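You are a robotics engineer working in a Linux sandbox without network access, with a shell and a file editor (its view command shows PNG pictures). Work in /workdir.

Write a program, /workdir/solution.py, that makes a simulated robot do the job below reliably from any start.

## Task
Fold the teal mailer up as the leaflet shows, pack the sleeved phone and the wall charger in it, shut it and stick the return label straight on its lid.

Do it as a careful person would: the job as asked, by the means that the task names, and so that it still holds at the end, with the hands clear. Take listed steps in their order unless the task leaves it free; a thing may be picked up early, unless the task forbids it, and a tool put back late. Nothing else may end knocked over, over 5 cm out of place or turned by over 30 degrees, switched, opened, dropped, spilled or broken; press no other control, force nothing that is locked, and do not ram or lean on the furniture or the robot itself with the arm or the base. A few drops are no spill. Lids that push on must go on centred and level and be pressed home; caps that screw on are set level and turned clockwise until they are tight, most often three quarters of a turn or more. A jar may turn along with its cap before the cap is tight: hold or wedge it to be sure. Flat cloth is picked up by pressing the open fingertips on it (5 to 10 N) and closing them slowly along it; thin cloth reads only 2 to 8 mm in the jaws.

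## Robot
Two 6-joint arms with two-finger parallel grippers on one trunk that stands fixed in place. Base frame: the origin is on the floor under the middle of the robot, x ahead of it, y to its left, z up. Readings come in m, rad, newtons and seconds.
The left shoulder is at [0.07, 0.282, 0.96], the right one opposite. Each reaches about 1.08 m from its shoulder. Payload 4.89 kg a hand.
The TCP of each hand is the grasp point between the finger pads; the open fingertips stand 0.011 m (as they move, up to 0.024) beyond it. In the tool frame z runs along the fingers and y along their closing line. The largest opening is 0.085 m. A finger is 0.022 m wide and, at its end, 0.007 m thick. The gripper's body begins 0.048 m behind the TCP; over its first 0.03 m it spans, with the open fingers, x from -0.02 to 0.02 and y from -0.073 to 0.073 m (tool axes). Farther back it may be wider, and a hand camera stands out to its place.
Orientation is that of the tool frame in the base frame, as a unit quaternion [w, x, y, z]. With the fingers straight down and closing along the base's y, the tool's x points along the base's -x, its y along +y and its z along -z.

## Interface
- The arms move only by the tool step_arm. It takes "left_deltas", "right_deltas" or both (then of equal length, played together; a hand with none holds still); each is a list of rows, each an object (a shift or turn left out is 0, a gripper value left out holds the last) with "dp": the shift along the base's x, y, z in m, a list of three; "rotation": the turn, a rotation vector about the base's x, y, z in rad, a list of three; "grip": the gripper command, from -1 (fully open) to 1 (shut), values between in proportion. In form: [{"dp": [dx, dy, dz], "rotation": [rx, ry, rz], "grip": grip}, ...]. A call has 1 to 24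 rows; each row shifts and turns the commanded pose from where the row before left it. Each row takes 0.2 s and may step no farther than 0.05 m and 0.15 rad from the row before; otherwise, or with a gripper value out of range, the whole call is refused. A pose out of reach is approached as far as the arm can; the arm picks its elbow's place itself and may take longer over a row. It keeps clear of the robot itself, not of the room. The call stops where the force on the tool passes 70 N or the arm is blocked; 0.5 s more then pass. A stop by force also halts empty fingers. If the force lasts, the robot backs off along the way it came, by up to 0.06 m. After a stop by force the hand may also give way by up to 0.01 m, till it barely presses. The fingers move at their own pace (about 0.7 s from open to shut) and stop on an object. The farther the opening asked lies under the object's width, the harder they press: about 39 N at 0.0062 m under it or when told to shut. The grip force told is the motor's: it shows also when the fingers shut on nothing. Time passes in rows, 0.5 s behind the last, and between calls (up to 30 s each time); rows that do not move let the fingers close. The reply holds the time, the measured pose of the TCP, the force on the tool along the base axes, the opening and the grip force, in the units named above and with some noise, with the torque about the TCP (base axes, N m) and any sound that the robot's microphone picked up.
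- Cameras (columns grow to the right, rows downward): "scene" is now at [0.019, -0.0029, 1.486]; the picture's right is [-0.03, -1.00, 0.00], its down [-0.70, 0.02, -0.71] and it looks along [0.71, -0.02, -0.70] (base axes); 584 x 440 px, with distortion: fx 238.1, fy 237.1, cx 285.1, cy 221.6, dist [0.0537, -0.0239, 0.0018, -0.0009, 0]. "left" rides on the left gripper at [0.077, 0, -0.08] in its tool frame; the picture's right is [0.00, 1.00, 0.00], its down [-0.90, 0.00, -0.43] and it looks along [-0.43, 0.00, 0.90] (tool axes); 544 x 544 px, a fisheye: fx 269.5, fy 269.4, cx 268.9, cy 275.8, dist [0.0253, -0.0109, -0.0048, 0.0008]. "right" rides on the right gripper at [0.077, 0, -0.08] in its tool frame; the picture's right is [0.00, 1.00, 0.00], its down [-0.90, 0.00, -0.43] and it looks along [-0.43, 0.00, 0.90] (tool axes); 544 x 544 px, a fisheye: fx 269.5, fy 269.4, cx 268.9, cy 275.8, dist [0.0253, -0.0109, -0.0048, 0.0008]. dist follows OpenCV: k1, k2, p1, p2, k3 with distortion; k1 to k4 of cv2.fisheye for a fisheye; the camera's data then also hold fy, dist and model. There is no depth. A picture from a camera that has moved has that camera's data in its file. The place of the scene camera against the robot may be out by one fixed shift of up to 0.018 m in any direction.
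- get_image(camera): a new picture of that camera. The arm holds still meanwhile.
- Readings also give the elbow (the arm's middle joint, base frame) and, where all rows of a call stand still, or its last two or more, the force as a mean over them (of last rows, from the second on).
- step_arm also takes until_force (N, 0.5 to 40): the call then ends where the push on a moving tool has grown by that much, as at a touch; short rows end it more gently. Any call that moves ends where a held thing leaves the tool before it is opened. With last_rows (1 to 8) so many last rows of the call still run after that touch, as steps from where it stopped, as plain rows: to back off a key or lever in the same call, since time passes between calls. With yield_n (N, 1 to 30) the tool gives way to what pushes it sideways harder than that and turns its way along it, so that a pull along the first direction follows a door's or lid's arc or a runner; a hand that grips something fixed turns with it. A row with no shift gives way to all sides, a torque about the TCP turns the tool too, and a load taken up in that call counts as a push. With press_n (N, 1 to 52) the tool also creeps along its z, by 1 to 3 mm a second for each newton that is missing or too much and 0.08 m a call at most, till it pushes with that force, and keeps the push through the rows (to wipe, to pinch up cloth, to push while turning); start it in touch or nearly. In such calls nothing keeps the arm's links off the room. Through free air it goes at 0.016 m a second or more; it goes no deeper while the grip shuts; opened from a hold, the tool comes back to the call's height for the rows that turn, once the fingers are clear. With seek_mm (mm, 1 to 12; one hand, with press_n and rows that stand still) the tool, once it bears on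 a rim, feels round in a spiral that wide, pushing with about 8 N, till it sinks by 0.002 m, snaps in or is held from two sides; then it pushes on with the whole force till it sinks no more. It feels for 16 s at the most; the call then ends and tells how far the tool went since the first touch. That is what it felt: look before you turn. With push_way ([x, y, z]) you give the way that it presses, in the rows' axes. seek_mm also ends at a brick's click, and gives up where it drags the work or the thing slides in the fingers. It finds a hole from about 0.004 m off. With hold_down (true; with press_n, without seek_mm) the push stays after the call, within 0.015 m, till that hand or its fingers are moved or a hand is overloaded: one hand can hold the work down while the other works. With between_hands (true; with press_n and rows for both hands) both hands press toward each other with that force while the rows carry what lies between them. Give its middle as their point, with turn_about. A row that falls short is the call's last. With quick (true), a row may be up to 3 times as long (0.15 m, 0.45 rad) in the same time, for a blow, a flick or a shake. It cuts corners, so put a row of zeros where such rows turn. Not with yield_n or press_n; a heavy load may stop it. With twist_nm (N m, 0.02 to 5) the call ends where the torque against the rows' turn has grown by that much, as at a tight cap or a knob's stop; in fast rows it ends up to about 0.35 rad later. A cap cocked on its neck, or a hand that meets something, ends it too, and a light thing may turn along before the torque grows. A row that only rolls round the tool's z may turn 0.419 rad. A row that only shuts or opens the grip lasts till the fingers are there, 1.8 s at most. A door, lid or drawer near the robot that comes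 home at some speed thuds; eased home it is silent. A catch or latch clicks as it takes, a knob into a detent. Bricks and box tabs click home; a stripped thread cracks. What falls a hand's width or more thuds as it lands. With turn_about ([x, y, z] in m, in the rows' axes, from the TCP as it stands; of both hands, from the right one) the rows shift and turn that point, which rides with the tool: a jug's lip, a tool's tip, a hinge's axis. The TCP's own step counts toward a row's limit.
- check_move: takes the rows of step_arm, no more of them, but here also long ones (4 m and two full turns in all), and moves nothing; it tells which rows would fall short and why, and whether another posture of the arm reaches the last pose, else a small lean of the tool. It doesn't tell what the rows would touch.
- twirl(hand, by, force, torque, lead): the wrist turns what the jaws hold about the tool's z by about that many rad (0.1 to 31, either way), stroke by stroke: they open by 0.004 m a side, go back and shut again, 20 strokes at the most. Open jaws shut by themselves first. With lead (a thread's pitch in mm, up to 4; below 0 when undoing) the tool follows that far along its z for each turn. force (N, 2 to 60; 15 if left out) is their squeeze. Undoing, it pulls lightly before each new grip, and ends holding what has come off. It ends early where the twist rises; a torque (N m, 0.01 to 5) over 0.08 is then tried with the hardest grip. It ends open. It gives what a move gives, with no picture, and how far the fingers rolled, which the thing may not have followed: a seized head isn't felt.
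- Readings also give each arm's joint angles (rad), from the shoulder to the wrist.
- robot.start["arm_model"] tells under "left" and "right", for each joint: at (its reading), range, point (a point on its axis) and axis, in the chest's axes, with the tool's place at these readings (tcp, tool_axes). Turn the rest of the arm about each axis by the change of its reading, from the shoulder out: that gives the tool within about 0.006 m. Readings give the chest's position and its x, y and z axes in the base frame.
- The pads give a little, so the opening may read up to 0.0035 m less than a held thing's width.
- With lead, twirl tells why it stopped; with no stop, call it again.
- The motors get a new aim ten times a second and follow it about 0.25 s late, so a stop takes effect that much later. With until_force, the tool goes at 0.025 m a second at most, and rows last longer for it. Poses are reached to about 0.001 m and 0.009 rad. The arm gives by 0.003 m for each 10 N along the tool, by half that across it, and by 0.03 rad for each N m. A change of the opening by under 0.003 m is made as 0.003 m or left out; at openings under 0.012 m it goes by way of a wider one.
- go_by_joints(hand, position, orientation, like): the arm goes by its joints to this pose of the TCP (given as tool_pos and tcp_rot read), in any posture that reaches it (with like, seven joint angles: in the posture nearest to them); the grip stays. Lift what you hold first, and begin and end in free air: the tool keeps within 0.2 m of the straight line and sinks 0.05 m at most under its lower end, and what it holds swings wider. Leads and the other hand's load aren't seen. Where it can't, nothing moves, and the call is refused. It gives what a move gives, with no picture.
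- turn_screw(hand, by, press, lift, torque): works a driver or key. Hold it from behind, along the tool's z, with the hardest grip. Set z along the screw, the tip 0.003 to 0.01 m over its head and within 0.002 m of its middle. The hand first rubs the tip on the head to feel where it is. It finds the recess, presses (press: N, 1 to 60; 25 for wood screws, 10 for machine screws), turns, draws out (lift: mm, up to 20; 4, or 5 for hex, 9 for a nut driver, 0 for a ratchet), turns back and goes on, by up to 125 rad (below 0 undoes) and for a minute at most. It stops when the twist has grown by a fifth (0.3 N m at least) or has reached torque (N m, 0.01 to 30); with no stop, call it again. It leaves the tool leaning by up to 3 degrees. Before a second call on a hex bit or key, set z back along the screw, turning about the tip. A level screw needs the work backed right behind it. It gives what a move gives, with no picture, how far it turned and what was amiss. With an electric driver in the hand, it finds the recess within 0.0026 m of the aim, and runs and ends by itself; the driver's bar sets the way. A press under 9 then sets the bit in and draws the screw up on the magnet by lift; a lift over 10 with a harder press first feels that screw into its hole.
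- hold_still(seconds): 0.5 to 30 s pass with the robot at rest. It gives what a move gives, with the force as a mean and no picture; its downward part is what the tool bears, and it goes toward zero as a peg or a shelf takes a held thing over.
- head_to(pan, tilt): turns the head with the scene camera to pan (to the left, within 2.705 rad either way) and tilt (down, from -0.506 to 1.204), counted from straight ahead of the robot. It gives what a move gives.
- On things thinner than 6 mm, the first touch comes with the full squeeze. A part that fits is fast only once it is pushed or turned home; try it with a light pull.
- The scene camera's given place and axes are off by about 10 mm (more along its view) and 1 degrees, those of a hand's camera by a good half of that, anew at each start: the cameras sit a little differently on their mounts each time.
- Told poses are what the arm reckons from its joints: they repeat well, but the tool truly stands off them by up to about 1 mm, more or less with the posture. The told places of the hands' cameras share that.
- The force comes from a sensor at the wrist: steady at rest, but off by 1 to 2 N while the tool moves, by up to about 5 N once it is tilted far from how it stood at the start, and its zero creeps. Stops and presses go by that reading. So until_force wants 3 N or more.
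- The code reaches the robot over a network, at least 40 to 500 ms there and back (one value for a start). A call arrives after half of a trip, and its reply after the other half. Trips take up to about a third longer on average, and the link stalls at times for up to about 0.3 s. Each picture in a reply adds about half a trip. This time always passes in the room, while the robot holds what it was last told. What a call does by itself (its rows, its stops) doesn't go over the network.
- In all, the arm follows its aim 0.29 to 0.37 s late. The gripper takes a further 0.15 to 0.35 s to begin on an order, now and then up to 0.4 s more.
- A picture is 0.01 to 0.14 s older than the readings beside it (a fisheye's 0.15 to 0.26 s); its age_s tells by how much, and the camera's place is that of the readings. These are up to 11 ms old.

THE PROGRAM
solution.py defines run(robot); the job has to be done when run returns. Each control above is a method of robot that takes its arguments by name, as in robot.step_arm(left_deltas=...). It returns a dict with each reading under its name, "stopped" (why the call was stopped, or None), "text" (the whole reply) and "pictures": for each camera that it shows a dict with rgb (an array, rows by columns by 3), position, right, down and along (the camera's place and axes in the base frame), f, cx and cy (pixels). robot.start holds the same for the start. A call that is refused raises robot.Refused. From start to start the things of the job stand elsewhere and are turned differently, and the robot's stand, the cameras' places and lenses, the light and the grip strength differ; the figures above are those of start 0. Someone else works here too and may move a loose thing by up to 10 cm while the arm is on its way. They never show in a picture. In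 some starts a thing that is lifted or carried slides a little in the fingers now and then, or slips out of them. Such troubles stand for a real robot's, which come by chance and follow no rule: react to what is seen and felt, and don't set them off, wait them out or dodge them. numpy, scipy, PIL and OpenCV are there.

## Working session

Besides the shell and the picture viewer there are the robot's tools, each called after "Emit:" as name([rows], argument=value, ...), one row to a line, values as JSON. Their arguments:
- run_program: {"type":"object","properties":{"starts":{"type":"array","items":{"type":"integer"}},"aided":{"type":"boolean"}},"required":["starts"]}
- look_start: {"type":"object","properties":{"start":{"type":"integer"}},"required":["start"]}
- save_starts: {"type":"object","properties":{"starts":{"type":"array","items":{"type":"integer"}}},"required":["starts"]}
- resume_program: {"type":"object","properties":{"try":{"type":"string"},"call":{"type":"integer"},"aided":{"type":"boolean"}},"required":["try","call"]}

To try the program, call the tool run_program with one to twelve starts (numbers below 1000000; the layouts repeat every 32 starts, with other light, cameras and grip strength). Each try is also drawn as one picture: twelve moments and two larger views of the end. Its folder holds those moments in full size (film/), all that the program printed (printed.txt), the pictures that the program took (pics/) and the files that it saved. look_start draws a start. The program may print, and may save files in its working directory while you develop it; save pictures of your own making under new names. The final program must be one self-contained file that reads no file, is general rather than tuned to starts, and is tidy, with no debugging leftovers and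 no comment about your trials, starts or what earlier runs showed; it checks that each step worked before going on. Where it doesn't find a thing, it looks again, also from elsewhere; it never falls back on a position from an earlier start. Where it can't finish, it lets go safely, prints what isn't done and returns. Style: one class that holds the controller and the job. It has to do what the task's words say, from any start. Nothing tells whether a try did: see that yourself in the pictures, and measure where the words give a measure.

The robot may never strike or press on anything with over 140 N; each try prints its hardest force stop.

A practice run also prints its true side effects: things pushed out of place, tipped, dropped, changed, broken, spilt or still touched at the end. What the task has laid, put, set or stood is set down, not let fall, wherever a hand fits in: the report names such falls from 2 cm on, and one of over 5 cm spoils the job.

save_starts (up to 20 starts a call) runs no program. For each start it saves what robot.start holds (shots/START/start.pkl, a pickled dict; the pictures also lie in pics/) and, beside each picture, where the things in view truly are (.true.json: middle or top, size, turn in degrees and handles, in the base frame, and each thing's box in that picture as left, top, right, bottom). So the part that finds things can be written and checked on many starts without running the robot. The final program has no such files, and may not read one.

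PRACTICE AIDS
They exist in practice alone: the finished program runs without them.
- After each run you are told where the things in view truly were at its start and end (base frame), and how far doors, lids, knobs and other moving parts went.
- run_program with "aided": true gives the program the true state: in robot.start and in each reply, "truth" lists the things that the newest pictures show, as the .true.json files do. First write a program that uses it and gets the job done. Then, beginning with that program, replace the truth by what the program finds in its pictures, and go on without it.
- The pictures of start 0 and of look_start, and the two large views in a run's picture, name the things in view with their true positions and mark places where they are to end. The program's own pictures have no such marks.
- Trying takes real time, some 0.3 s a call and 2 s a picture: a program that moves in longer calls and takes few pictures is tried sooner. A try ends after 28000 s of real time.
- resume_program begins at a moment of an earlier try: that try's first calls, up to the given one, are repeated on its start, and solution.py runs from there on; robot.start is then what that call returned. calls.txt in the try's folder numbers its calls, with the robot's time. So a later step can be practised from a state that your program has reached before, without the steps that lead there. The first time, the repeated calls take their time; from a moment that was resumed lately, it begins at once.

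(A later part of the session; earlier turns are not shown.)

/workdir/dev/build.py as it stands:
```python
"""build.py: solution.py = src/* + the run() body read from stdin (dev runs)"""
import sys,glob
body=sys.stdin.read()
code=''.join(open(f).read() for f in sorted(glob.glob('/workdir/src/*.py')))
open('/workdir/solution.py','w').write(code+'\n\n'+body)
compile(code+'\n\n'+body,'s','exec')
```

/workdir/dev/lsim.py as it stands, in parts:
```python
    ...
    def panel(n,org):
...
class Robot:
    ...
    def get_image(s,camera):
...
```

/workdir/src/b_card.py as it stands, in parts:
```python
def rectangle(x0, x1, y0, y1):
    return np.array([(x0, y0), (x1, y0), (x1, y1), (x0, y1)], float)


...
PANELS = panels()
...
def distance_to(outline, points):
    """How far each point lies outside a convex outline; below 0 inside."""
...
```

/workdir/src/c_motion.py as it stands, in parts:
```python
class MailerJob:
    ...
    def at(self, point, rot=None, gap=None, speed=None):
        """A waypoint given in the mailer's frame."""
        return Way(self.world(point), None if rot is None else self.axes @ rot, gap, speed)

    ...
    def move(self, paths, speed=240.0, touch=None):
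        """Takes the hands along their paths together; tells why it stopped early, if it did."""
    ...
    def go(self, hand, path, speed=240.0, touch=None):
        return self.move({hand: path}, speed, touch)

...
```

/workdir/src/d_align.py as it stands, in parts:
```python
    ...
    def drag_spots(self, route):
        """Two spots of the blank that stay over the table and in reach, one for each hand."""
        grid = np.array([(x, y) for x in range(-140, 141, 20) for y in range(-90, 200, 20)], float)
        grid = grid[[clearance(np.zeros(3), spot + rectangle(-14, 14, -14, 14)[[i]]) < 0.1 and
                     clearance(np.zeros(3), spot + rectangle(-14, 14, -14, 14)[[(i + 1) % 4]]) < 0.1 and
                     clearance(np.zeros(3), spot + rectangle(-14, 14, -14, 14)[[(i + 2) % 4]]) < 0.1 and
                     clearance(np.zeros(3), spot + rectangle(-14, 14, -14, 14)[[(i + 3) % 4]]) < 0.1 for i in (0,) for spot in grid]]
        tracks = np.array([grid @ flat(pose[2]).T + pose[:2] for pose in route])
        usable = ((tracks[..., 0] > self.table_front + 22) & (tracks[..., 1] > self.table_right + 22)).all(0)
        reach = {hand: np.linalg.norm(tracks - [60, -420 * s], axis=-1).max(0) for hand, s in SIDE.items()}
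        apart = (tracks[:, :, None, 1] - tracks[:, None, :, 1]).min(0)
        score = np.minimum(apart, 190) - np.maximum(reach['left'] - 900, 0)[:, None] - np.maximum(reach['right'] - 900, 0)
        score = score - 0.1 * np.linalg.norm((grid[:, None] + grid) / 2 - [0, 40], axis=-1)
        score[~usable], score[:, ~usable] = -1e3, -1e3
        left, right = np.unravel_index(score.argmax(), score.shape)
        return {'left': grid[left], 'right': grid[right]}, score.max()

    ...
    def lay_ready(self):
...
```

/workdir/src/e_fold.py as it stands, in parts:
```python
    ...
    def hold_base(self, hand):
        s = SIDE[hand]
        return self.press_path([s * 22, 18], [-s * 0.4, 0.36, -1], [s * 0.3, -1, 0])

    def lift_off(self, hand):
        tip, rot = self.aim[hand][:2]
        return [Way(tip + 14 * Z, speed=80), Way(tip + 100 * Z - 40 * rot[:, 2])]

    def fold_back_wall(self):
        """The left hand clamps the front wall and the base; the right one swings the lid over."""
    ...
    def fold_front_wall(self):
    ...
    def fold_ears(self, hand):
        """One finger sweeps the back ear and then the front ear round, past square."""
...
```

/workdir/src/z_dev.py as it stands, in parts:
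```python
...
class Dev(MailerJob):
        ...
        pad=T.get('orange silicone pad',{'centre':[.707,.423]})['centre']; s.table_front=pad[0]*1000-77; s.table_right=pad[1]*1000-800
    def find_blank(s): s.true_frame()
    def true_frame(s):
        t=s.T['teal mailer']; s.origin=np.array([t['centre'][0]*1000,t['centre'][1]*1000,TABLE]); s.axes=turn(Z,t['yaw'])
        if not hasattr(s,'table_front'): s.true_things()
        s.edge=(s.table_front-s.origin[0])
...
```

Emit:
run_program(starts=[0,1,4,15], aided=true)

```text
start 0: the program crashed; ended at 5 s after 4 calls; force stops 0; side effects: rp box right back ear is still touched; rp box left side is still touched; picture: runs/023_start0/film.png
truly, at the start (base frame, m): teal mailer middle [0.759, -0.109, 0.741], turned -109.0 degrees; sleeved phone middle [0.713, 0.157, 0.748], turned 75.0 degrees; teal mailer inside top [0.763, -0.111, 0.743], turned -109.0 degrees; wall charger middle [0.907, 0.265, 0.751], turned -97.0 degrees; return label middle [0.878, 0.15, 0.793], turned -120.0 degrees; teal mailer right front ear middle [0.648, -0.186, 0.741], turned to -0.0 degrees (shut 90.0, open 0.0); teal mailer right inner wall middle [0.701, -0.281, 0.741], turned to 0.0 degrees (shut 90.0, open 0.0); teal mailer right wall top middle [0.711, -0.251, 0.741], turned to 0.0 degrees (shut 90.0, open 0.0); teal mailer right outer wall middle [0.721, -0.221, 0.741], turned to -0.0 degrees (shut 90.0, open 0.0); orange silicone pad middle [0.707, 0.423, 0.753], turned -90.0 degrees; teal mailer right back ear middle [0.8, -0.237, 0.741], turned to 0.0 degrees (shut 90.0, open 0.0); teal mailer front wall middle [0.682, -0.083, 0.741], turned to 0.0 degrees (shut 90.0, open 0.0); pressure plate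 middle [0.795, 0.423, 0.755], turned -90.0 degrees; grey press parts mat middle [0.811, 0.423, 0.745], turned -90.0 degrees; brass thumb nut middle [0.717, 0.524, 0.748], turned -90.0 degrees; teal mailer back wall middle [0.836, -0.135, 0.741], turned to -0.0 degrees (shut 90.0, open 0.0)
truly, at the end (base frame, m): teal mailer middle [0.759, -0.109, 0.741], turned -109.0 degrees; sleeved phone middle [0.713, 0.157, 0.748], turned 75.0 degrees; teal mailer inside top [0.763, -0.111, 0.743], turned -109.0 degrees; wall charger middle [0.907, 0.265, 0.751], turned -97.0 degrees; return label middle [0.878, 0.15, 0.793], turned -120.0 degrees; teal mailer left outer wall middle [0.796, 0.002, 0.741], turned to -0.0 degrees (shut 90.0, open 0.0); teal mailer right back ear middle [0.8, -0.237, 0.741], turned to -0.0 degrees (shut 90.0, open 0.0); teal mailer left wall top middle [0.807, 0.033, 0.741], turned to 0.0 degrees (shut 90.0, open 0.0); teal mailer right outer wall middle [0.721, -0.221, 0.741], turned to 0.0 degrees (shut 90.0, open 0.0); teal mailer left inner wall middle [0.817, 0.063, 0.741], turned to 0.0 degrees (shut 90.0, open 0.0); teal mailer left back ear middle [0.869, -0.033, 0.742], turned to 0.0 degrees (shut 90.0, open 0.0); teal mailer right wall top middle [0.711, -0.251, 0.741], turned to -0.0 degrees (shut 90.0, open 0.0); teal mailer left front ear middle [0.717, 0.019, 0.742], turned to 0.0 degrees (shut 90.0, open 0.0); teal mailer right lid wing middle [0.881, -0.254, 0.742], turned to -0.0 degrees (shut 90.0, open 0.0); teal mailer right inner wall middle [0.701, -0.281, 0.741], turned to -0.0 degrees (shut 90.0, open 0.0); teal mailer back wall middle [0.836, -0.135, 0.742], turned to 0.0 degrees (shut 90.0, open 0.0)
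truly, parts that move: teal mailer right front ear turns from 90 (shut) to 0 (open) degrees: -0 at the start, -0 to -0 on the way, -0 at the end; teal mailer right inner wall turns from 90 (shut) to 0 (open) degrees: 0 at the start, 0 to 0 on the way, -0 at the end; teal mailer right wall top turns from 90 (shut) to 0 (open) degrees: 0 at the start, 0 to 0 on the way, -0 at the end; teal mailer right outer wall turns from 90 (shut) to 0 (open) degrees: -0 at the start, -0 to -0 on the way, 0 at the end; teal mailer right back ear turns from 90 (shut) to 0 (open) degrees: 0 at the start, 0 to 0 on the way, -0 at the end; teal mailer front wall turns from 90 (shut) to 0 (open) degrees: 0 at the start, 0 to 0 on the way, 0 at the end; teal mailer back wall turns from 90 (shut) to 0 (open) degrees: -0 at the start, -0 to -0 on the way, 0 at the end; teal mailer left outer wall turns from 90 (shut) to 0 (open) degrees: -0 at the start, -0 to -0 on the way, -0 at the end
goal [ 655. -155.  -90.] pose [ 759. -109. -109.]
Traceback (most recent call last):
  File "solution.py", line 553, in run
    try: j.lay_ready()
         ~~~~~~~~~~~^^
  File "solution.py", line 345, in lay_ready
    self.drag(self.drag_route(goal))
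    ~~~~~~~~~^^^^^^^^^^^^^^^^^^^^^^^
  File "solution.py", line 332, in drag
    self.say('pressed %s %s' % (spots, route[-1]))
    ~~~~~~~~^^^^^^^^^^^^^^^^^^^^^^^^^^^^^^^^^^^^^^
  File "solution.py", line 544, in say
    if hasattr(s.raw,'report'): rep='\n        '+s.raw.report(); s.frames.append((t,s.raw.d.qpos.copy()))
                                                 ~~~~~~~~~~~~^^
Refused: no such method

start 1: the program crashed; ended at 6 s after 4 calls; force stops 0; side effects: rp box left back ear is still touched; rp box right side is still touched; picture: runs/023_start1/film.png
truly, at the start (base frame, m): teal mailer middle [0.751, -0.172, 0.741], turned -53.0 degrees; sleeved phone middle [0.76, 0.109, 0.748], turned 169.0 degrees; teal mailer inside top [0.755, -0.17, 0.743], turned -53.0 degrees; wall charger middle [0.877, 0.192, 0.751], turned -4.0 degrees; return label middle [0.887, 0.109, 0.793], turned -124.0 degrees; teal mailer front wall middle [0.686, -0.22, 0.741], turned to 0.0 degrees (shut 90.0, open 0.0); teal mailer left front ear middle [0.623, -0.133, 0.741], turned to -0.0 degrees (shut 90.0, open 0.0); orange silicone pad middle [0.707, 0.323, 0.753], turned -90.0 degrees; teal mailer right front ear middle [0.751, -0.306, 0.741], turned to -0.0 degrees (shut 90.0, open 0.0); teal mailer left outer wall middle [0.681, -0.078, 0.741], turned to -0.0 degrees (shut 90.0, open 0.0); teal mailer left wall top middle [0.662, -0.052, 0.741], turned to 0.0 degrees (shut 90.0, open 0.0); brass thumb nut middle [0.717, 0.424, 0.748], turned -90.0 degrees; teal mailer left inner wall middle [0.643, -0.026, 0.741], turned to 0.0 degrees (shut 90.0, open 0.0); teal mailer right outer wall middle [0.821, -0.266, 0.741], turned to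 -0.0 degrees (shut 90.0, open 0.0); pressure plate middle [0.795, 0.323, 0.755], turned -90.0 degrees; brass thumb nut middle [0.717, 0.478, 0.748], turned -90.0 degrees
truly, at the end (base frame, m): teal mailer middle [0.752, -0.172, 0.741], turned -53.0 degrees; sleeved phone middle [0.76, 0.109, 0.748], turned 169.0 degrees; teal mailer inside top [0.755, -0.17, 0.743], turned -53.0 degrees; wall charger middle [0.877, 0.192, 0.751], turned -4.0 degrees; return label middle [0.887, 0.109, 0.793], turned -124.0 degrees; teal mailer left back ear middle [0.752, -0.038, 0.741], turned to -0.0 degrees (shut 90.0, open 0.0); teal mailer right outer wall middle [0.821, -0.266, 0.741], turned to -0.0 degrees (shut 90.0, open 0.0); teal mailer right wall top middle [0.841, -0.292, 0.741], turned to 0.0 degrees (shut 90.0, open 0.0); teal mailer left outer wall middle [0.682, -0.078, 0.742], turned to 0.0 degrees (shut 90.0, open 0.0); teal mailer right inner wall middle [0.86, -0.318, 0.742], turned to 0.0 degrees (shut 90.0, open 0.0); teal mailer right back ear middle [0.88, -0.211, 0.742], turned to 0.0 degrees (shut 90.0, open 0.0); teal mailer left wall top middle [0.662, -0.052, 0.742], turned to -0.0 degrees (shut 90.0, open 0.0); teal mailer right front ear middle [0.751, -0.306, 0.742], turned to 0.0 degrees (shut 90.0, open 0.0); teal mailer left lid wing middle [0.823, 0.003, 0.742], turned to -0.0 degrees (shut 90.0, open 0.0); teal mailer left inner wall middle [0.643, -0.026, 0.742], turned to -0.0 degrees (shut 90.0, open 0.0); teal mailer back wall middle [0.817, -0.123, 0.742], turned to 0.0 degrees (shut 90.0, open 0.0)
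truly, parts that move: teal mailer front wall turns from 90 (shut) to 0 (open) degrees: 0 at the start, 0 to 0 on the way, 0 at the end; teal mailer left front ear turns from 90 (shut) to 0 (open) degrees: -0 at the start, -0 to -0 on the way, -0 at the end; teal mailer right front ear turns from 90 (shut) to 0 (open) degrees: -0 at the start, -0 to -0 on the way, 0 at the end; teal mailer left outer wall turns from 90 (shut) to 0 (open) degrees: -0 at the start, -0 to -0 on the way, 0 at the end; teal mailer left wall top turns from 90 (shut) to 0 (open) degrees: 0 at the start, 0 to 0 on the way, -0 at the end; teal mailer left inner wall turns from 90 (shut) to 0 (open) degrees: 0 at the start, 0 to 0 on the way, -0 at the end; teal mailer right outer wall turns from 90 (shut) to 0 (open) degrees: -0 at the start, -0 to -0 on the way, -0 at the end; teal mailer left back ear turns from 90 (shut) to 0 (open) degrees: 0 at the start, 0 to 0 on the way, -0 at the end
goal [ 655. -155.  -90.] pose [ 751. -172.  -53.]
Traceback (most recent call last):
  File "solution.py", line 553, in run
    try: j.lay_ready()
         ~~~~~~~~~~~^^
  File "solution.py", line 345, in lay_ready
    self.drag(self.drag_route(goal))
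    ~~~~~~~~~^^^^^^^^^^^^^^^^^^^^^^^
  File "solution.py", line 332, in drag
    self.say('pressed %s %s' % (spots, route[-1]))
    ~~~~~~~~^^^^^^^^^^^^^^^^^^^^^^^^^^^^^^^^^^^^^^
  File "solution.py", line 544, in say
    if hasattr(s.raw,'report'): rep='\n        '+s.raw.report(); s.frames.append((t,s.raw.d.qpos.copy()))
                                                 ~~~~~~~~~~~~^^
Refused: no such method

start 4: the program crashed; ended at 7 s after 4 calls; force stops 0; side effects: rp box is still touched; rp box lid is still touched; picture: runs/023_start4/film.png
truly, at the start (base frame, m): teal mailer middle [0.791, -0.126, 0.741], turned 36.0 degrees; sleeved phone middle [0.74, 0.23, 0.748], turned 22.0 degrees; teal mailer inside top [0.788, -0.123, 0.743], turned 36.0 degrees; wall charger middle [0.869, 0.108, 0.751], turned 152.0 degrees; return label middle [0.873, 0.246, 0.793], turned -110.0 degrees; teal mailer left back ear middle [0.656, -0.126, 0.741], turned to 0.0 degrees (shut 90.0, open 0.0); teal mailer left lid wing middle [0.616, -0.054, 0.741], turned to 0.0 degrees (shut 90.0, open 0.0); teal mailer left inner wall middle [0.644, -0.234, 0.741], turned to 0.0 degrees (shut 90.0, open 0.0); teal mailer left wall top middle [0.67, -0.215, 0.741], turned to 0.0 degrees (shut 90.0, open 0.0); teal mailer left outer wall middle [0.696, -0.196, 0.741], turned to -0.0 degrees (shut 90.0, open 0.0); orange silicone pad middle [0.657, 0.423, 0.753], turned -90.0 degrees; pressure plate middle [0.745, 0.423, 0.755], turned -90.0 degrees; teal mailer lid middle [0.695, 0.004, 0.741], turned to -0.0 degrees (shut 90.0, open 0.0); teal mailer back wall middle [0.742, -0.06, 0.741], turned to -0.0 degrees (shut 90.0, open 0.0); grey press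 parts mat middle [0.761, 0.423, 0.745], turned -90.0 degrees; teal mailer left front ear middle [0.751, -0.255, 0.741], turned to -0.0 degrees (shut 90.0, open 0.0)
truly, at the end (base frame, m): teal mailer middle [0.791, -0.126, 0.741], turned 36.0 degrees; sleeved phone middle [0.74, 0.23, 0.748], turned 22.0 degrees; teal mailer inside top [0.789, -0.123, 0.743], turned 36.0 degrees; wall charger middle [0.869, 0.108, 0.751], turned 152.0 degrees; return label middle [0.873, 0.246, 0.793], turned -110.0 degrees; teal mailer tuck flap middle [0.65, 0.065, 0.741], turned to 0.0 degrees (shut 90.0, open 0.0); teal mailer lid middle [0.695, 0.004, 0.741], turned to -0.0 degrees (shut 90.0, open 0.0); teal mailer front wall middle [0.839, -0.192, 0.742], turned to 0.0 degrees (shut 90.0, open 0.0); teal mailer left lid wing middle [0.616, -0.054, 0.741], turned to 0.0 degrees (shut 90.0, open 0.0); teal mailer right front ear middle [0.925, -0.127, 0.742], turned to 0.0 degrees (shut 90.0, open 0.0); teal mailer right outer wall middle [0.886, -0.057, 0.742], turned to 0.0 degrees (shut 90.0, open 0.0); teal mailer back wall middle [0.743, -0.06, 0.741], turned to -0.0 degrees (shut 90.0, open 0.0); teal mailer right wall top middle [0.912, -0.037, 0.742], turned to -0.0 degrees (shut 90.0, open 0.0); teal mailer right back ear middle [0.83, 0.002, 0.742], turned to 0.0 degrees (shut 90.0, open 0.0); teal mailer left back ear middle [0.657, -0.126, 0.742], turned to 0.0 degrees (shut 90.0, open 0.0); teal mailer right lid wing middle [0.774, 0.062, 0.741], turned to 0.0 degrees (shut 90.0, open 0.0)
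truly, parts that move: teal mailer left back ear turns from 90 (shut) to 0 (open) degrees: 0 at the start, 0 to 0 on the way, 0 at the end; teal mailer left lid wing turns from 90 (shut) to 0 (open) degrees: 0 at the start, 0 to 0 on the way, 0 at the end; teal mailer left inner wall turns from 90 (shut) to 0 (open) degrees: 0 at the start, 0 to 0 on the way, 0 at the end; teal mailer left wall top turns from 90 (shut) to 0 (open) degrees: 0 at the start, 0 to 0 on the way, 0 at the end; teal mailer left outer wall turns from 90 (shut) to 0 (open) degrees: -0 at the start, -0 to -0 on the way, -0 at the end; teal mailer lid turns from 90 (shut) to 0 (open) degrees: -0 at the start, -0 to -0 on the way, -0 at the end; teal mailer back wall turns from 90 (shut) to 0 (open) degrees: -0 at the start, -0 to -0 on the way, -0 at the end; teal mailer left front ear turns from 90 (shut) to 0 (open) degrees: -0 at the start, -0 to -0 on the way, -0 at the end
goal [ 605. -120.  -90.] pose [ 791. -126.   36.]
Traceback (most recent call last):
  File "solution.py", line 553, in run
    try: j.lay_ready()
         ~~~~~~~~~~~^^
  File "solution.py", line 345, in lay_ready
    self.drag(self.drag_route(goal))
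    ~~~~~~~~~^^^^^^^^^^^^^^^^^^^^^^^
  File "solution.py", line 332, in drag
    self.say('pressed %s %s' % (spots, route[-1]))
    ~~~~~~~~^^^^^^^^^^^^^^^^^^^^^^^^^^^^^^^^^^^^^^
  File "solution.py", line 544, in say
    if hasattr(s.raw,'report'): rep='\n        '+s.raw.report(); s.frames.append((t,s.raw.d.qpos.copy()))
                                                 ~~~~~~~~~~~~^^
Refused: no such method

start 15: the program crashed; ended at 9 s after 4 calls; force stops 0; side effects: rp box left front ear is still touched; rp box lid is still touched; picture: runs/023_start15/film.png
truly, at the start (base frame, m): teal mailer middle [0.889, -0.292, 0.741], turned 62.0 degrees; sleeved phone middle [0.807, 0.095, 0.748], turned 100.0 degrees; teal mailer inside top [0.885, -0.29, 0.743], turned 62.0 degrees; wall charger middle [0.954, 0.2, 0.751], turned -15.0 degrees; return label middle [0.926, 0.067, 0.793], turned -98.0 degrees; teal mailer left lid wing middle [0.7, -0.301, 0.741], turned to 0.0 degrees (shut 90.0, open 0.0); teal mailer left back ear middle [0.767, -0.349, 0.741], turned to 0.0 degrees (shut 90.0, open 0.0); teal mailer left inner wall middle [0.803, -0.451, 0.741], turned to 0.0 degrees (shut 90.0, open 0.0); teal mailer left wall top middle [0.818, -0.424, 0.741], turned to 0.0 degrees (shut 90.0, open 0.0); teal mailer left outer wall middle [0.833, -0.395, 0.741], turned to -0.0 degrees (shut 90.0, open 0.0); teal mailer lid middle [0.747, -0.215, 0.741], turned to -0.0 degrees (shut 90.0, open 0.0); teal mailer back wall middle [0.817, -0.253, 0.741], turned to -0.0 degrees (shut 90.0, open 0.0); teal mailer tuck flap middle [0.68, -0.179, 0.741], turned to -0.0 degrees (shut 90.0, open 0.0); teal mailer left front ear middle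 [0.908, -0.425, 0.741], turned to -0.0 degrees (shut 90.0, open 0.0); orange silicone pad middle [0.807, 0.323, 0.753], turned -90.0 degrees; teal mailer right lid wing middle [0.793, -0.128, 0.741], turned to 0.0 degrees (shut 90.0, open 0.0)
truly, at the end (base frame, m): teal mailer middle [0.889, -0.292, 0.742], turned 62.0 degrees; sleeved phone middle [0.807, 0.095, 0.748], turned 100.0 degrees; teal mailer inside top [0.885, -0.29, 0.743], turned 62.0 degrees; wall charger middle [0.954, 0.2, 0.751], turned -15.0 degrees; return label middle [0.926, 0.067, 0.793], turned -98.0 degrees; teal mailer lid middle [0.747, -0.215, 0.741], turned to 0.0 degrees (shut 90.0, open 0.0); teal mailer left front ear middle [0.908, -0.425, 0.742], turned to -0.0 degrees (shut 90.0, open 0.0); teal mailer left outer wall middle [0.833, -0.395, 0.742], turned to 0.0 degrees (shut 90.0, open 0.0); teal mailer back wall middle [0.817, -0.253, 0.742], turned to -0.0 degrees (shut 90.0, open 0.0); teal mailer tuck flap middle [0.68, -0.179, 0.741], turned to 0.0 degrees (shut 90.0, open 0.0); teal mailer left wall top middle [0.818, -0.424, 0.742], turned to -0.0 degrees (shut 90.0, open 0.0); teal mailer right lid wing middle [0.793, -0.128, 0.741], turned to 0.0 degrees (shut 90.0, open 0.0); teal mailer left inner wall middle [0.803, -0.452, 0.742], turned to -0.0 degrees (shut 90.0, open 0.0); teal mailer left lid wing middle [0.7, -0.301, 0.741], turned to 0.0 degrees (shut 90.0, open 0.0); teal mailer front wall middle [0.96, -0.33, 0.742], turned to 0.0 degrees (shut 90.0, open 0.0); teal mailer right back ear middle [0.87, -0.159, 0.742], turned to 0.0 degrees (shut 90.0, open 0.0)
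truly, parts that move: teal mailer left lid wing turns from 90 (shut) to 0 (open) degrees: 0 at the start, 0 to 0 on the way, 0 at the end; teal mailer left back ear turns from 90 (shut) to 0 (open) degrees: 0 at the start, 0 to 0 on the way, 0 at the end; teal mailer left inner wall turns from 90 (shut) to 0 (open) degrees: 0 at the start, 0 to 0 on the way, -0 at the end; teal mailer left wall top turns from 90 (shut) to 0 (open) degrees: 0 at the start, 0 to 0 on the way, -0 at the end; teal mailer left outer wall turns from 90 (shut) to 0 (open) degrees: -0 at the start, -0 to -0 on the way, 0 at the end; teal mailer lid turns from 90 (shut) to 0 (open) degrees: -0 at the start, -0 to -0 on the way, 0 at the end; teal mailer back wall turns from 90 (shut) to 0 (open) degrees: -0 at the start, -0 to -0 on the way, -0 at the end; teal mailer tuck flap turns from 90 (shut) to 0 (open) degrees: -0 at the start, -0 to -0 on the way, 0 at the end
goal [ 755. -220.  -90.] pose [ 889. -292.   62.]
Traceback (most recent call last):
  File "solution.py", line 553, in run
    try: j.lay_ready()
         ~~~~~~~~~~~^^
  File "solution.py", line 345, in lay_ready
    self.drag(self.drag_route(goal))
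    ~~~~~~~~~^^^^^^^^^^^^^^^^^^^^^^^
  File "solution.py", line 332, in drag
    self.say('pressed %s %s' % (spots, route[-1]))
    ~~~~~~~~^^^^^^^^^^^^^^^^^^^^^^^^^^^^^^^^^^^^^^
  File "solution.py", line 544, in say
    if hasattr(s.raw,'report'): rep='\n        '+s.raw.report(); s.frames.append((t,s.raw.d.qpos.copy()))
                                                 ~~~~~~~~~~~~^^
Refused: no such method
```

```bash
cd /workdir; sed -i "s/if hasattr(s.raw,'report'):/if hasattr(type(s.raw),'report'):/" src/z_dev.py
python3 - <<'EOF'
s=open('/workdir/src/d_align.py').read()
a=s.index("        grid = grid[[clearance"); b=s.index("        tracks = np.array")
s=s[:a]+"""        for corner in rectangle(-14, 14, -14, 14):
            grid = grid[np.min([distance_to(panel[3], grid + corner) for panel in PANELS.values()], axis=0) < 0.1]
"""+s[b:]
open('/workdir/src/d_align.py','w').write(s)
s=open('/workdir/src/z_dev.py').read()
s=s.replace("""    def find_blank(s): s.true_frame()
""","""    def find_blank(s):
        if not hasattr(type(s.raw),'report'): s.robot.get_image(camera='scene')
        s.true_frame()
""")
open('/workdir/src/z_dev.py','w').write(s)
EOF
python3 dev/build.py <<'EOF'
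def run(robot):
    j=Dev(robot); j.true_frame()
    j.lay_ready()
    j.fold_back_wall(); j.find_blank(); j.fold_front_wall(); j.find_blank(); j.fold_ears('left')
    j.move({'right':j.lift_off('right')+[j.at([220,-60,160])]}); j.go('left',[j.at([-160,-40,150])]+j.hold_base('left')); j.find_blank(); j.fold_ears('right')
    j.find_blank()
EOF
```

```text
(no output)
```

Emit:
run_program(starts=[0,15], aided=true)

```text
start 0: the program ran to its end; ended at 76 s after 39 calls; force stops 0; side effects: rp box on the floor; picture: runs/024_start0/film.png
truly, at the start (base frame, m): teal mailer middle [0.759, -0.109, 0.741], turned -109.0 degrees; sleeved phone middle [0.713, 0.157, 0.748], turned 75.0 degrees; teal mailer inside top [0.763, -0.111, 0.743], turned -109.0 degrees; wall charger middle [0.907, 0.265, 0.751], turned -97.0 degrees; return label middle [0.878, 0.15, 0.793], turned -120.0 degrees; teal mailer right front ear middle [0.648, -0.186, 0.741], turned to -0.0 degrees (shut 90.0, open 0.0); teal mailer right inner wall middle [0.701, -0.281, 0.741], turned to 0.0 degrees (shut 90.0, open 0.0); teal mailer right wall top middle [0.711, -0.251, 0.741], turned to 0.0 degrees (shut 90.0, open 0.0); teal mailer right outer wall middle [0.721, -0.221, 0.741], turned to -0.0 degrees (shut 90.0, open 0.0); orange silicone pad middle [0.707, 0.423, 0.753], turned -90.0 degrees; teal mailer right back ear middle [0.8, -0.237, 0.741], turned to 0.0 degrees (shut 90.0, open 0.0); teal mailer front wall middle [0.682, -0.083, 0.741], turned to 0.0 degrees (shut 90.0, open 0.0); pressure plate middle [0.795, 0.423, 0.755], turned -90.0 degrees; grey press parts mat middle [0.811, 0.423, 0.745], turned -90.0 degrees; brass thumb nut middle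 [0.717, 0.524, 0.748], turned -90.0 degrees; teal mailer back wall middle [0.836, -0.135, 0.741], turned to -0.0 degrees (shut 90.0, open 0.0)
truly, at the end (base frame, m): teal mailer middle [0.53, -0.433, 0.002], turned -53.0 degrees; sleeved phone middle [0.713, 0.157, 0.748], turned 75.0 degrees; teal mailer inside top [0.533, -0.43, 0.003], turned -53.0 degrees; wall charger middle [0.907, 0.265, 0.751], turned -97.0 degrees; return label middle [0.878, 0.15, 0.793], turned -120.0 degrees
truly, parts that move: teal mailer right front ear turns from 90 (shut) to 0 (open) degrees: -0 at the start, -0 to -0 on the way, 0 at the end; teal mailer right inner wall turns from 90 (shut) to 0 (open) degrees: 0 at the start, 0 to 0 on the way, 0 at the end; teal mailer right wall top turns from 90 (shut) to 0 (open) degrees: 0 at the start, 0 to 0 on the way, 0 at the end; teal mailer right outer wall turns from 90 (shut) to 0 (open) degrees: -0 at the start, -0 to 0.8 on the way, 0.7 at the end; teal mailer right back ear turns from 90 (shut) to 0 (open) degrees: 0 at the start, 0 to 0 on the way, -0 at the end; teal mailer front wall turns from 90 (shut) to 0 (open) degrees: 0 at the start, -14.6 to 0 on the way, -4.2 at the end; teal mailer back wall turns from 90 (shut) to 0 (open) degrees: -0 at the start, -5.1 to -0 on the way, -2.5 at the end; teal mailer left outer wall turns from 90 (shut) to 0 (open) degrees: -0 at the start, -0.1 to -0 on the way, -0.1 at the end
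 6)w0
goal [ 655. -155.  -90.] pose [ 655. -154.  -91.]
   >> left hand out of reach, approached as far as the arm can: row 22 (row 22: the arm would meet the robot's body; short by 0.006 m and 0.035 rad)
 29.7 #15 tilted: F=-1 box(5 32 y-3 t0) l(-30 -44 27)F(-0 -2 1)w0 r(150 159 20)F(-0 0 1)w0
 33.0 #17 level: rO=1 F=-15 B=-5 Lid=-1 box(6 28 y-3 t11) l(-30 -43 5)F(2 -0 13)w0 r(57 153 42)F(-0 0 2)w0
 40.5 #19 over: F=-4 B=-2 box(6 20 y-2 t30) l(-30 -44 1)F(-0 -2 3)w0 r(58 -30 73)F(-0 1 1)w0
   >> heard: thud
 45.8 #22 back wall:  box(281 -120 y38 t0) l(-30 -138 1)F(0 -1 1)w30 r(170 110 93)F(-1 1 1)w0
   >> left hand out of reach, approached as far as the arm can: row 5 (row 5: the arm would meet the robot's body; short by 0.004 m and 0.017 rad)
 48.6 #24 held:  box(0 0 y0 t0) l(-193 86 -6)F(-1 -1 0)w0 r(151 42 141)F(0 1 0)w0
   >> left hand out of reach, approached as far as the arm can: row 1 (row 1: the arm would meet the robot's body; short by 0.006 m and 0.0 rad)
 50.5 #25 over:  box(0 0 y0 t0) l(-189 80 -7)F(-1 -1 0)w0 r(151 42 141)F(0 0 0)w0
   >> left hand out of reach, approached as far as the arm can: row 1 (row 1: the arm would meet the robot's body; short by 0.015 m and 0.122 rad)
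 51.4 #26 front wall:  box(0 0 y0 t0) l(-188 78 -6)F(-1 -1 0)w0 r(151 42 141)F(1 0 1)w0
   >> left hand out of reach, approached as far as the arm can: row 1 (row 1: the arm would meet the robot's body; short by 0.011 m and 0.14 rad)
 52.5 #28 over:  box(0 0 y0 t0) l(-188 78 -6)F(-1 -1 0)w0 r(151 42 141)F(0 1 1)w0
   >> left hand out of reach, approached as far as the arm can: row 7 (row 7: the arm would meet the other arm; short by 0.003 m and 0.0 rad)
 54.6 #29 over:  box(0 0 y0 t0) l(-79 23 24)F(0 -1 0)w0 r(151 42 141)F(0 1 0)w0
   >> left hand out of reach, approached as far as the arm can: row 1 (row 1: the arm would meet the other arm; short by 0.016 m and 0.0 rad)
 55.6 #30 ears:  box(0 0 y0 t0) l(-78 22 24)F(-1 -1 0)w0 r(151 42 141)F(0 1 1)w0
   >> right hand out of reach, approached as far as the arm can: row 1 (row 1: the arm would meet the other arm; short by 0.012 m and 0.0 rad)
   >> left hand out of reach, approached as far as the arm can: row 1 (row 1: the arm would meet the other arm; short by 0.041 m and 0.0 rad)
 66.0 #35 over:  box(0 0 y0 t0) l(-78 22 24)F(-0 -1 0)w0 r(55 36 24)F(1 -1 1)w0
 73.9 #37 over:  box(0 0 y0 t0) l(-79 22 24)F(-1 -1 0)w0 r(55 -37 24)F(0 -0 1)w0
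 75.6 #38 ears:  box(0 0 y0 t0) l(-79 22 24)F(-0 -1 0)w0 r(149 -21 50)F(1 -1 1)w0

start 15: the program ran to its end; ended at 132 s after 63 calls; force stops 0; side effects: rp box is still touched; picture: runs/024_start15/film.png
truly, at the start (base frame, m): teal mailer middle [0.889, -0.292, 0.741], turned 62.0 degrees; sleeved phone middle [0.807, 0.095, 0.748], turned 100.0 degrees; teal mailer inside top [0.885, -0.29, 0.743], turned 62.0 degrees; wall charger middle [0.954, 0.2, 0.751], turned -15.0 degrees; return label middle [0.926, 0.067, 0.793], turned -98.0 degrees; teal mailer left lid wing middle [0.7, -0.301, 0.741], turned to 0.0 degrees (shut 90.0, open 0.0); teal mailer left back ear middle [0.767, -0.349, 0.741], turned to 0.0 degrees (shut 90.0, open 0.0); teal mailer left inner wall middle [0.803, -0.451, 0.741], turned to 0.0 degrees (shut 90.0, open 0.0); teal mailer left wall top middle [0.818, -0.424, 0.741], turned to 0.0 degrees (shut 90.0, open 0.0); teal mailer left outer wall middle [0.833, -0.395, 0.741], turned to -0.0 degrees (shut 90.0, open 0.0); teal mailer lid middle [0.747, -0.215, 0.741], turned to -0.0 degrees (shut 90.0, open 0.0); teal mailer back wall middle [0.817, -0.253, 0.741], turned to -0.0 degrees (shut 90.0, open 0.0); teal mailer tuck flap middle [0.68, -0.179, 0.741], turned to -0.0 degrees (shut 90.0, open 0.0); teal mailer left front ear middle [0.908, -0.425, 0.741], turned to -0.0 degrees (shut 90.0, open 0.0); orange silicone pad middle [0.807, 0.323, 0.753], turned -90.0 degrees; teal mailer right lid wing middle [0.793, -0.128, 0.741], turned to 0.0 degrees (shut 90.0, open 0.0)
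truly, at the end (base frame, m): teal mailer middle [0.761, -0.216, 0.741], turned -84.0 degrees; sleeved phone middle [0.807, 0.095, 0.748], turned 100.0 degrees; teal mailer inside top [0.765, -0.215, 0.743], turned -84.0 degrees; wall charger middle [0.954, 0.2, 0.751], turned -15.0 degrees; return label middle [0.926, 0.067, 0.793], turned -98.0 degrees; teal mailer back wall middle [0.824, -0.21, 0.768], turned to 67.4 degrees (shut 90.0, open 0.0); teal mailer left back ear middle [0.794, -0.126, 0.776], turned to 86.2 degrees (shut 90.0, open 0.0); teal mailer right inner wall middle [0.779, -0.397, 0.742], turned to -0.0 degrees (shut 90.0, open 0.0); teal mailer right wall top middle [0.776, -0.365, 0.742], turned to 0.1 degrees (shut 90.0, open 0.0); teal mailer left front ear middle [0.71, -0.134, 0.776], turned to 86.5 degrees (shut 90.0, open 0.0); teal mailer front wall middle [0.697, -0.222, 0.768], turned to 66.7 degrees (shut 90.0, open 0.0); teal mailer right outer wall middle [0.772, -0.333, 0.742], turned to 0.1 degrees (shut 90.0, open 0.0); teal mailer right front ear middle [0.727, -0.304, 0.776], turned to 90.9 degrees (shut 90.0, open 0.0); teal mailer left outer wall middle [0.749, -0.099, 0.742], turned to 0.1 degrees (shut 90.0, open 0.0); teal mailer right back ear middle [0.811, -0.297, 0.776], turned to 87.7 degrees (shut 90.0, open 0.0); teal mailer lid middle [0.854, -0.207, 0.843], turned to 1.3 degrees (shut 90.0, open 0.0)
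truly, parts that move: teal mailer left lid wing turns from 90 (shut) to 0 (open) degrees: 0 at the start, 0 to 0.1 on the way, 0.1 at the end; teal mailer left back ear turns from 90 (shut) to 0 (open) degrees: 0 at the start, -1.3 to 156.3 on the way, 86.2 at the end; teal mailer left inner wall turns from 90 (shut) to 0 (open) degrees: 0 at the start, 0 to 0.5 on the way, 0.5 at the end; teal mailer left wall top turns from 90 (shut) to 0 (open) degrees: 0 at the start, -0.1 to 1.2 on the way, 1.1 at the end; teal mailer left outer wall turns from 90 (shut) to 0 (open) degrees: -0 at the start, -0 to 0.5 on the way, 0.1 at the end; teal mailer lid turns from 90 (shut) to 0 (open) degrees: -0 at the start, -0 to 20.2 on the way, 1.3 at the end; teal mailer back wall turns from 90 (shut) to 0 (open) degrees: -0 at the start, -0.3 to 135.7 on the way, 67.4 at the end; teal mailer tuck flap turns from 90 (shut) to 0 (open) degrees: -0 at the start, -0 to -0 on the way, 0 at the end
8. ]:  box(0 0 y0 t0) l(-80 150 5)F(-0 -1 5)w0 r(81 -70 5)F(-1 -0 3)w0
 26.3 #14 slid:  box(-35 13 y-36 t0) l(27 186 5)F(-2 -1 5)w0 r(-106 -53 5)F(3 -0 4)w0
goal [ 755. -220.  -90.] pose [ 822. -287.  -30.]
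 31.4 #18 pressed {'left': array([-100.,   90.]), 'right': array([140.,  10.])} [ 755. -220.  -90.]:  box(1 0 y0 t0) l(-100 90 5)F(-1 -1 5)w0 r(141 10 5)F(-0 0 2)w0
 37.8 #20 slid:  box(-75 3 y-44 t0) l(-61 157 4)F(1 -1 2)w0 r(-15 -93 5)F(2 0 3)w0
goal [ 755. -220.  -90.] pose [ 757. -247.  -75.]
 42.5 #24 pressed {'left': array([-120.,   30.]), 'right': array([100.,  50.])} [ 755. -220.  -90.]:  box(0 0 y0 t0) l(-120 30 6)F(1 0 5)w0 r(100 51 5)F(-0 1 3)w0
 44.4 #25 slid:  box(-20 2 y-11 t0) l(-135 68 5)F(1 -1 5)w0 r(82 26 5)F(1 2 3)w0
goal [ 755. -220.  -90.] pose [ 754. -227.  -86.]
 48.7 #29 pressed {'left': array([-100.,   10.]), 'right': array([100.,  70.])} [ 755. -220.  -90.]:  box(0 0 y0 t0) l(-100 10 6)F(1 2 3)w0 r(100 71 5)F(-1 -1 3)w0
 50.0 #30 slid:  box(-6 1 y-4 t0) l(-107 20 6)F(2 -1 5)w0 r(97 63 5)F(1 1 3)w0
goal [ 755. -220.  -90.] pose [ 755. -221.  -90.]
   >> left hand out of reach, approached as far as the arm can: row 2 (row 2: the arm would meet the robot's body; short by 0.004 m and 0.07 rad)
 61.2 #36 tilted:  box(-1 -1 y0 t6) l(-30 -42 12)F(0 2 1)w3 r(150 160 20)F(-0 -0 -0)w0
 64.4 #38 level: Lid=3 B=10 rW=17 F=10 box(-8 1 y8 t10) l(-30 -43 3)F(-1 1 4)w5 r(58 154 41)F(1 -0 -2)w0
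 71.8 #40 over: Lid=20 B=136 rW=8 F=5 rBE=-2 box(-5 2 y5 t3) l(-29 -43 2)F(1 -1 -0)w4 r(59 -29 72)F(-0 2 1)w0
 77.0 #43 back wall: lBE=-1 lT=1 Lid=3 B=74 rW=9 F=4 rBE=-1 box(-5 2 y6 t0) l(-30 -138 2)F(1 2 1)w30 r(171 111 93)F(0 0 -0)w0
 81.0 #45 held:  box(0 0 y0 t0) l(-35 -125 -21)F(0 1 1)w0 r(25 25 5)F(-1 -2 11)w0
 88.7 #47 over: Lid=2 B=72 F=133 box(-1 3 y-2 t0) l(-35 -19 35)F(1 -2 4)w0 r(24 26 5)F(-1 1 11)w0
 90.3 #48 front wall: F=75 box(-1 3 y-2 t0) l(-60 -119 61)F(1 1 0)w0 r(24 26 5)F(-1 1 11)w0
 99.2 #51 over: lBE=156 Lid=1 B=65 box(-0 -1 y0 t0) l(-56 35 25)F(2 1 3)w0 r(24 24 5)F(-2 0 11)w0
106.9 #53 over: lBE=86 lFE=154 F=69 box(-0 -1 y0 t0) l(-56 -35 25)F(2 1 3)w0 r(25 24 5)F(-3 1 11)w0
108.6 #54 ears: lFE=86 box(-0 -1 y0 t0) l(-150 -20 51)F(3 2 3)w0 r(25 24 5)F(-1 1 11)w0
122.5 #59 over: B=67 rBE=156 box(0 0 y0 t0) l(-23 19 7)F(-0 -1 11)w0 r(56 37 24)F(1 -1 -0)w0
130.1 #61 over: F=67 rBE=88 rFE=162 box(0 2 y2 t0) l(-23 20 7)F(0 1 11)w0 r(56 -35 23)F(1 1 0)w0
131.8 #62 ears: rFE=91 box(0 2 y2 t0) l(-23 20 7)F(0 0 11)w0 r(150 -19 49)F(1 0 -1)w0
```

```bash
cd /workdir; ls -l --time-style=full-iso runs/024_start0 runs/024_start15 runs/024_start0/pics runs/024_start15/pics | cut -c30-; head -14 runs/024_start0/printed.txt; head -8 runs/024_start15/printed.txt
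```

```text
736 1970-01-01 00:00:00.000000000 +0000 calls.txt
096 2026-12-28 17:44:43.739859896 +0000 film
903 1970-01-01 00:00:00.000000000 +0000 film.png
096 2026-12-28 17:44:29.999652890 +0000 pics
082 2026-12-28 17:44:29.025793023 +0000 printed.txt
054 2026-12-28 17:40:18.507735299 +0000 solution.py



69 1970-01-01 00:00:00.000000000 +0000 000_left.json
11 1970-01-01 00:00:00.000000000 +0000 000_left.png
73 1970-01-01 00:00:00.000000000 +0000 000_right.json
30 1970-01-01 00:00:00.000000000 +0000 000_right.png
76 1970-01-01 00:00:00.000000000 +0000 000_scene.json
78 1970-01-01 00:00:00.000000000 +0000 000_scene.png
77 1970-01-01 00:00:00.000000000 +0000 001_scene.json
46 1970-01-01 00:00:00.000000000 +0000 001_scene.png
77 1970-01-01 00:00:00.000000000 +0000 008_scene.json
23 1970-01-01 00:00:00.000000000 +0000 008_scene.png
78 1970-01-01 00:00:00.000000000 +0000 014_scene.json
67 1970-01-01 00:00:00.000000000 +0000 014_scene.png
78 1970-01-01 00:00:00.000000000 +0000 029_scene.json
14 1970-01-01 00:00:00.000000000 +0000 029_scene.png
76 1970-01-01 00:00:00.000000000 +0000 034_scene.json
16 1970-01-01 00:00:00.000000000 +0000 034_scene.png
77 1970-01-01 00:00:00.000000000 +0000 041_scene.json
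48 1970-01-01 00:00:00.000000000 +0000 041_scene.png
78 1970-01-01 00:00:00.000000000 +0000 049_scene.json
78 1970-01-01 00:00:00.000000000 +0000 049_scene.png



207 1970-01-01 00:00:00.000000000 +0000 calls.txt
096 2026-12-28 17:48:19.323868989 +0000 film
296 1970-01-01 00:00:00.000000000 +0000 film.png
096 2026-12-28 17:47:44.522866764 +0000 pics
240 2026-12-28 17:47:43.330521871 +0000 printed.txt
054 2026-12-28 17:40:21.117620776 +0000 solution.py



73 1970-01-01 00:00:00.000000000 +0000 000_left.json
36 1970-01-01 00:00:00.000000000 +0000 000_left.png
74 1970-01-01 00:00:00.000000000 +0000 000_right.json
56 1970-01-01 00:00:00.000000000 +0000 000_right.png
79 1970-01-01 00:00:00.000000000 +0000 000_scene.json
94 1970-01-01 00:00:00.000000000 +0000 000_scene.png
79 1970-01-01 00:00:00.000000000 +0000 001_scene.json
89 1970-01-01 00:00:00.000000000 +0000 001_scene.png
79 1970-01-01 00:00:00.000000000 +0000 007_scene.json
33 1970-01-01 00:00:00.000000000 +0000 007_scene.png
78 1970-01-01 00:00:00.000000000 +0000 013_scene.json
44 1970-01-01 00:00:00.000000000 +0000 013_scene.png
79 1970-01-01 00:00:00.000000000 +0000 019_scene.json
84 1970-01-01 00:00:00.000000000 +0000 019_scene.png
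81 1970-01-01 00:00:00.000000000 +0000 026_scene.json
52 1970-01-01 00:00:00.000000000 +0000 026_scene.png
78 1970-01-01 00:00:00.000000000 +0000 032_scene.json
86 1970-01-01 00:00:00.000000000 +0000 032_scene.png
78 1970-01-01 00:00:00.000000000 +0000 038_scene.json
83 1970-01-01 00:00:00.000000000 +0000 038_scene.png
78 1970-01-01 00:00:00.000000000 +0000 054_scene.json
65 1970-01-01 00:00:00.000000000 +0000 054_scene.png
82 1970-01-01 00:00:00.000000000 +0000 060_scene.json
43 1970-01-01 00:00:00.000000000 +0000 060_scene.png
82 1970-01-01 00:00:00.000000000 +0000 071_scene.json
69 1970-01-01 00:00:00.000000000 +0000 071_scene.png
82 1970-01-01 00:00:00.000000000 +0000 079_scene.json
26 1970-01-01 00:00:00.000000000 +0000 079_scene.png
goal [ 655. -155.  -90.] pose [ 759. -109. -109.]
  4.6 #3 pressed {'left': array([-100.,   10.]), 'right': array([100.,  70.])} [ 655. -155.  -90.]:  box(0 0 y0 t0) l(-100 10 6)F(1 -2 5)w0 r(100 70 6)F(-0 0 4)w0
 11.1 #5 slid:  box(62 -76 y14 t0) l(-21 -109 6)F(3 1 4)w0 r(148 13 6)F(0 1 3)w0
goal [ 655. -155.  -90.] pose [ 667. -143.  -95.]
 15.6 #9 pressed {'left': array([-100.,   10.]), 'right': array([100.,  70.])} [ 655. -155.  -90.]:  box(0 0 y0 t0) l(-100 10 6)F(1 -0 4)w0 r(100 70 5)F(-1 0 5)w0
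 17.2 #10 slid:  box(12 -11 y4 t0) l(-86 -12 6)F(0 1 3)w0 r(109 66 5)F(-4 1 6)w0
goal [ 655. -155.  -90.] pose [ 655. -154.  -91.]
   >> left hand out of reach, approached as far as the arm can: row 22 (row 22: the arm would meet the robot's body; short by 0.006 m and 0.035 rad)
 29.7 #15 tilted: F=-1 box(5 32 y-3 t0) l(-30 -44 27)F(-0 -2 1)w0 r(150 159 20)F(-0 0 1)w0
 33.0 #17 level: rO=1 F=-15 B=-5 Lid=-1 box(6 28 y-3 t11) l(-30 -43 5)F(2 -0 13)w0 r(57 153 42)F(-0 0 2)w0
 40.5 #19 over: F=-4 B=-2 box(6 20 y-2 t30) l(-30 -44 1)F(-0 -2 3)w0 r(58 -30 73)F(-0 1 1)w0
   >> heard: thud
 45.8 #22 back wall:  box(281 -120 y38 t0) l(-30 -138 1)F(0 -1 1)w30 r(170 110 93)F(-1 1 1)w0
   >> left hand out of reach, approached as far as the arm can: row 5 (row 5: the arm would meet the robot's body; short by 0.004 m and 0.017 rad)
goal [ 755. -220.  -90.] pose [ 889. -292.   62.]
  5.5 #3 pressed {'left': array([  0., 150.]), 'right': array([-100.,  -70.])} [ 841.4 -301.4   11.3]:  box(0 0 y0 t0) l(1 150 5)F(-1 -2 5)w0 r(-99 -70 5)F(-0 -1 2)w0
  8.0 #4 slid:  box(-4 12 y-26 t0) l(89 131 5)F(-2 1 5)w0 r(-148 74 5)F(-0 -2 3)w0
goal [ 755. -220.  -90.] pose [ 876. -290.   36.]
 14.0 #8 pressed {'left': array([-20., 170.]), 'right': array([  0., -90.])} [ 803.1 -279.3  -27. ]:  box(0 0 y0 t0) l(-20 170 5)F(0 -2 4)w0 r(0 -90 5)F(1 0 2)w0
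 17.3 #9 slid:  box(-17 5 y-29 t0) l(92 145 5)F(-1 0 5)w0 r(-134 13 5)F(0 -2 4)w0
goal [ 755. -220.  -90.] pose [ 859. -296.    6.]
 22.2 #13 pressed {'left': array([-80., 150.]), 'right': array([ 80., -70.])} [ 778.9 -255.3  -58. ]:  box(0 0 y0 t0) l(-80 150 5)F(-0 -1 5)w0 r(81 -70 5)F(-1 -0 3)w0
```

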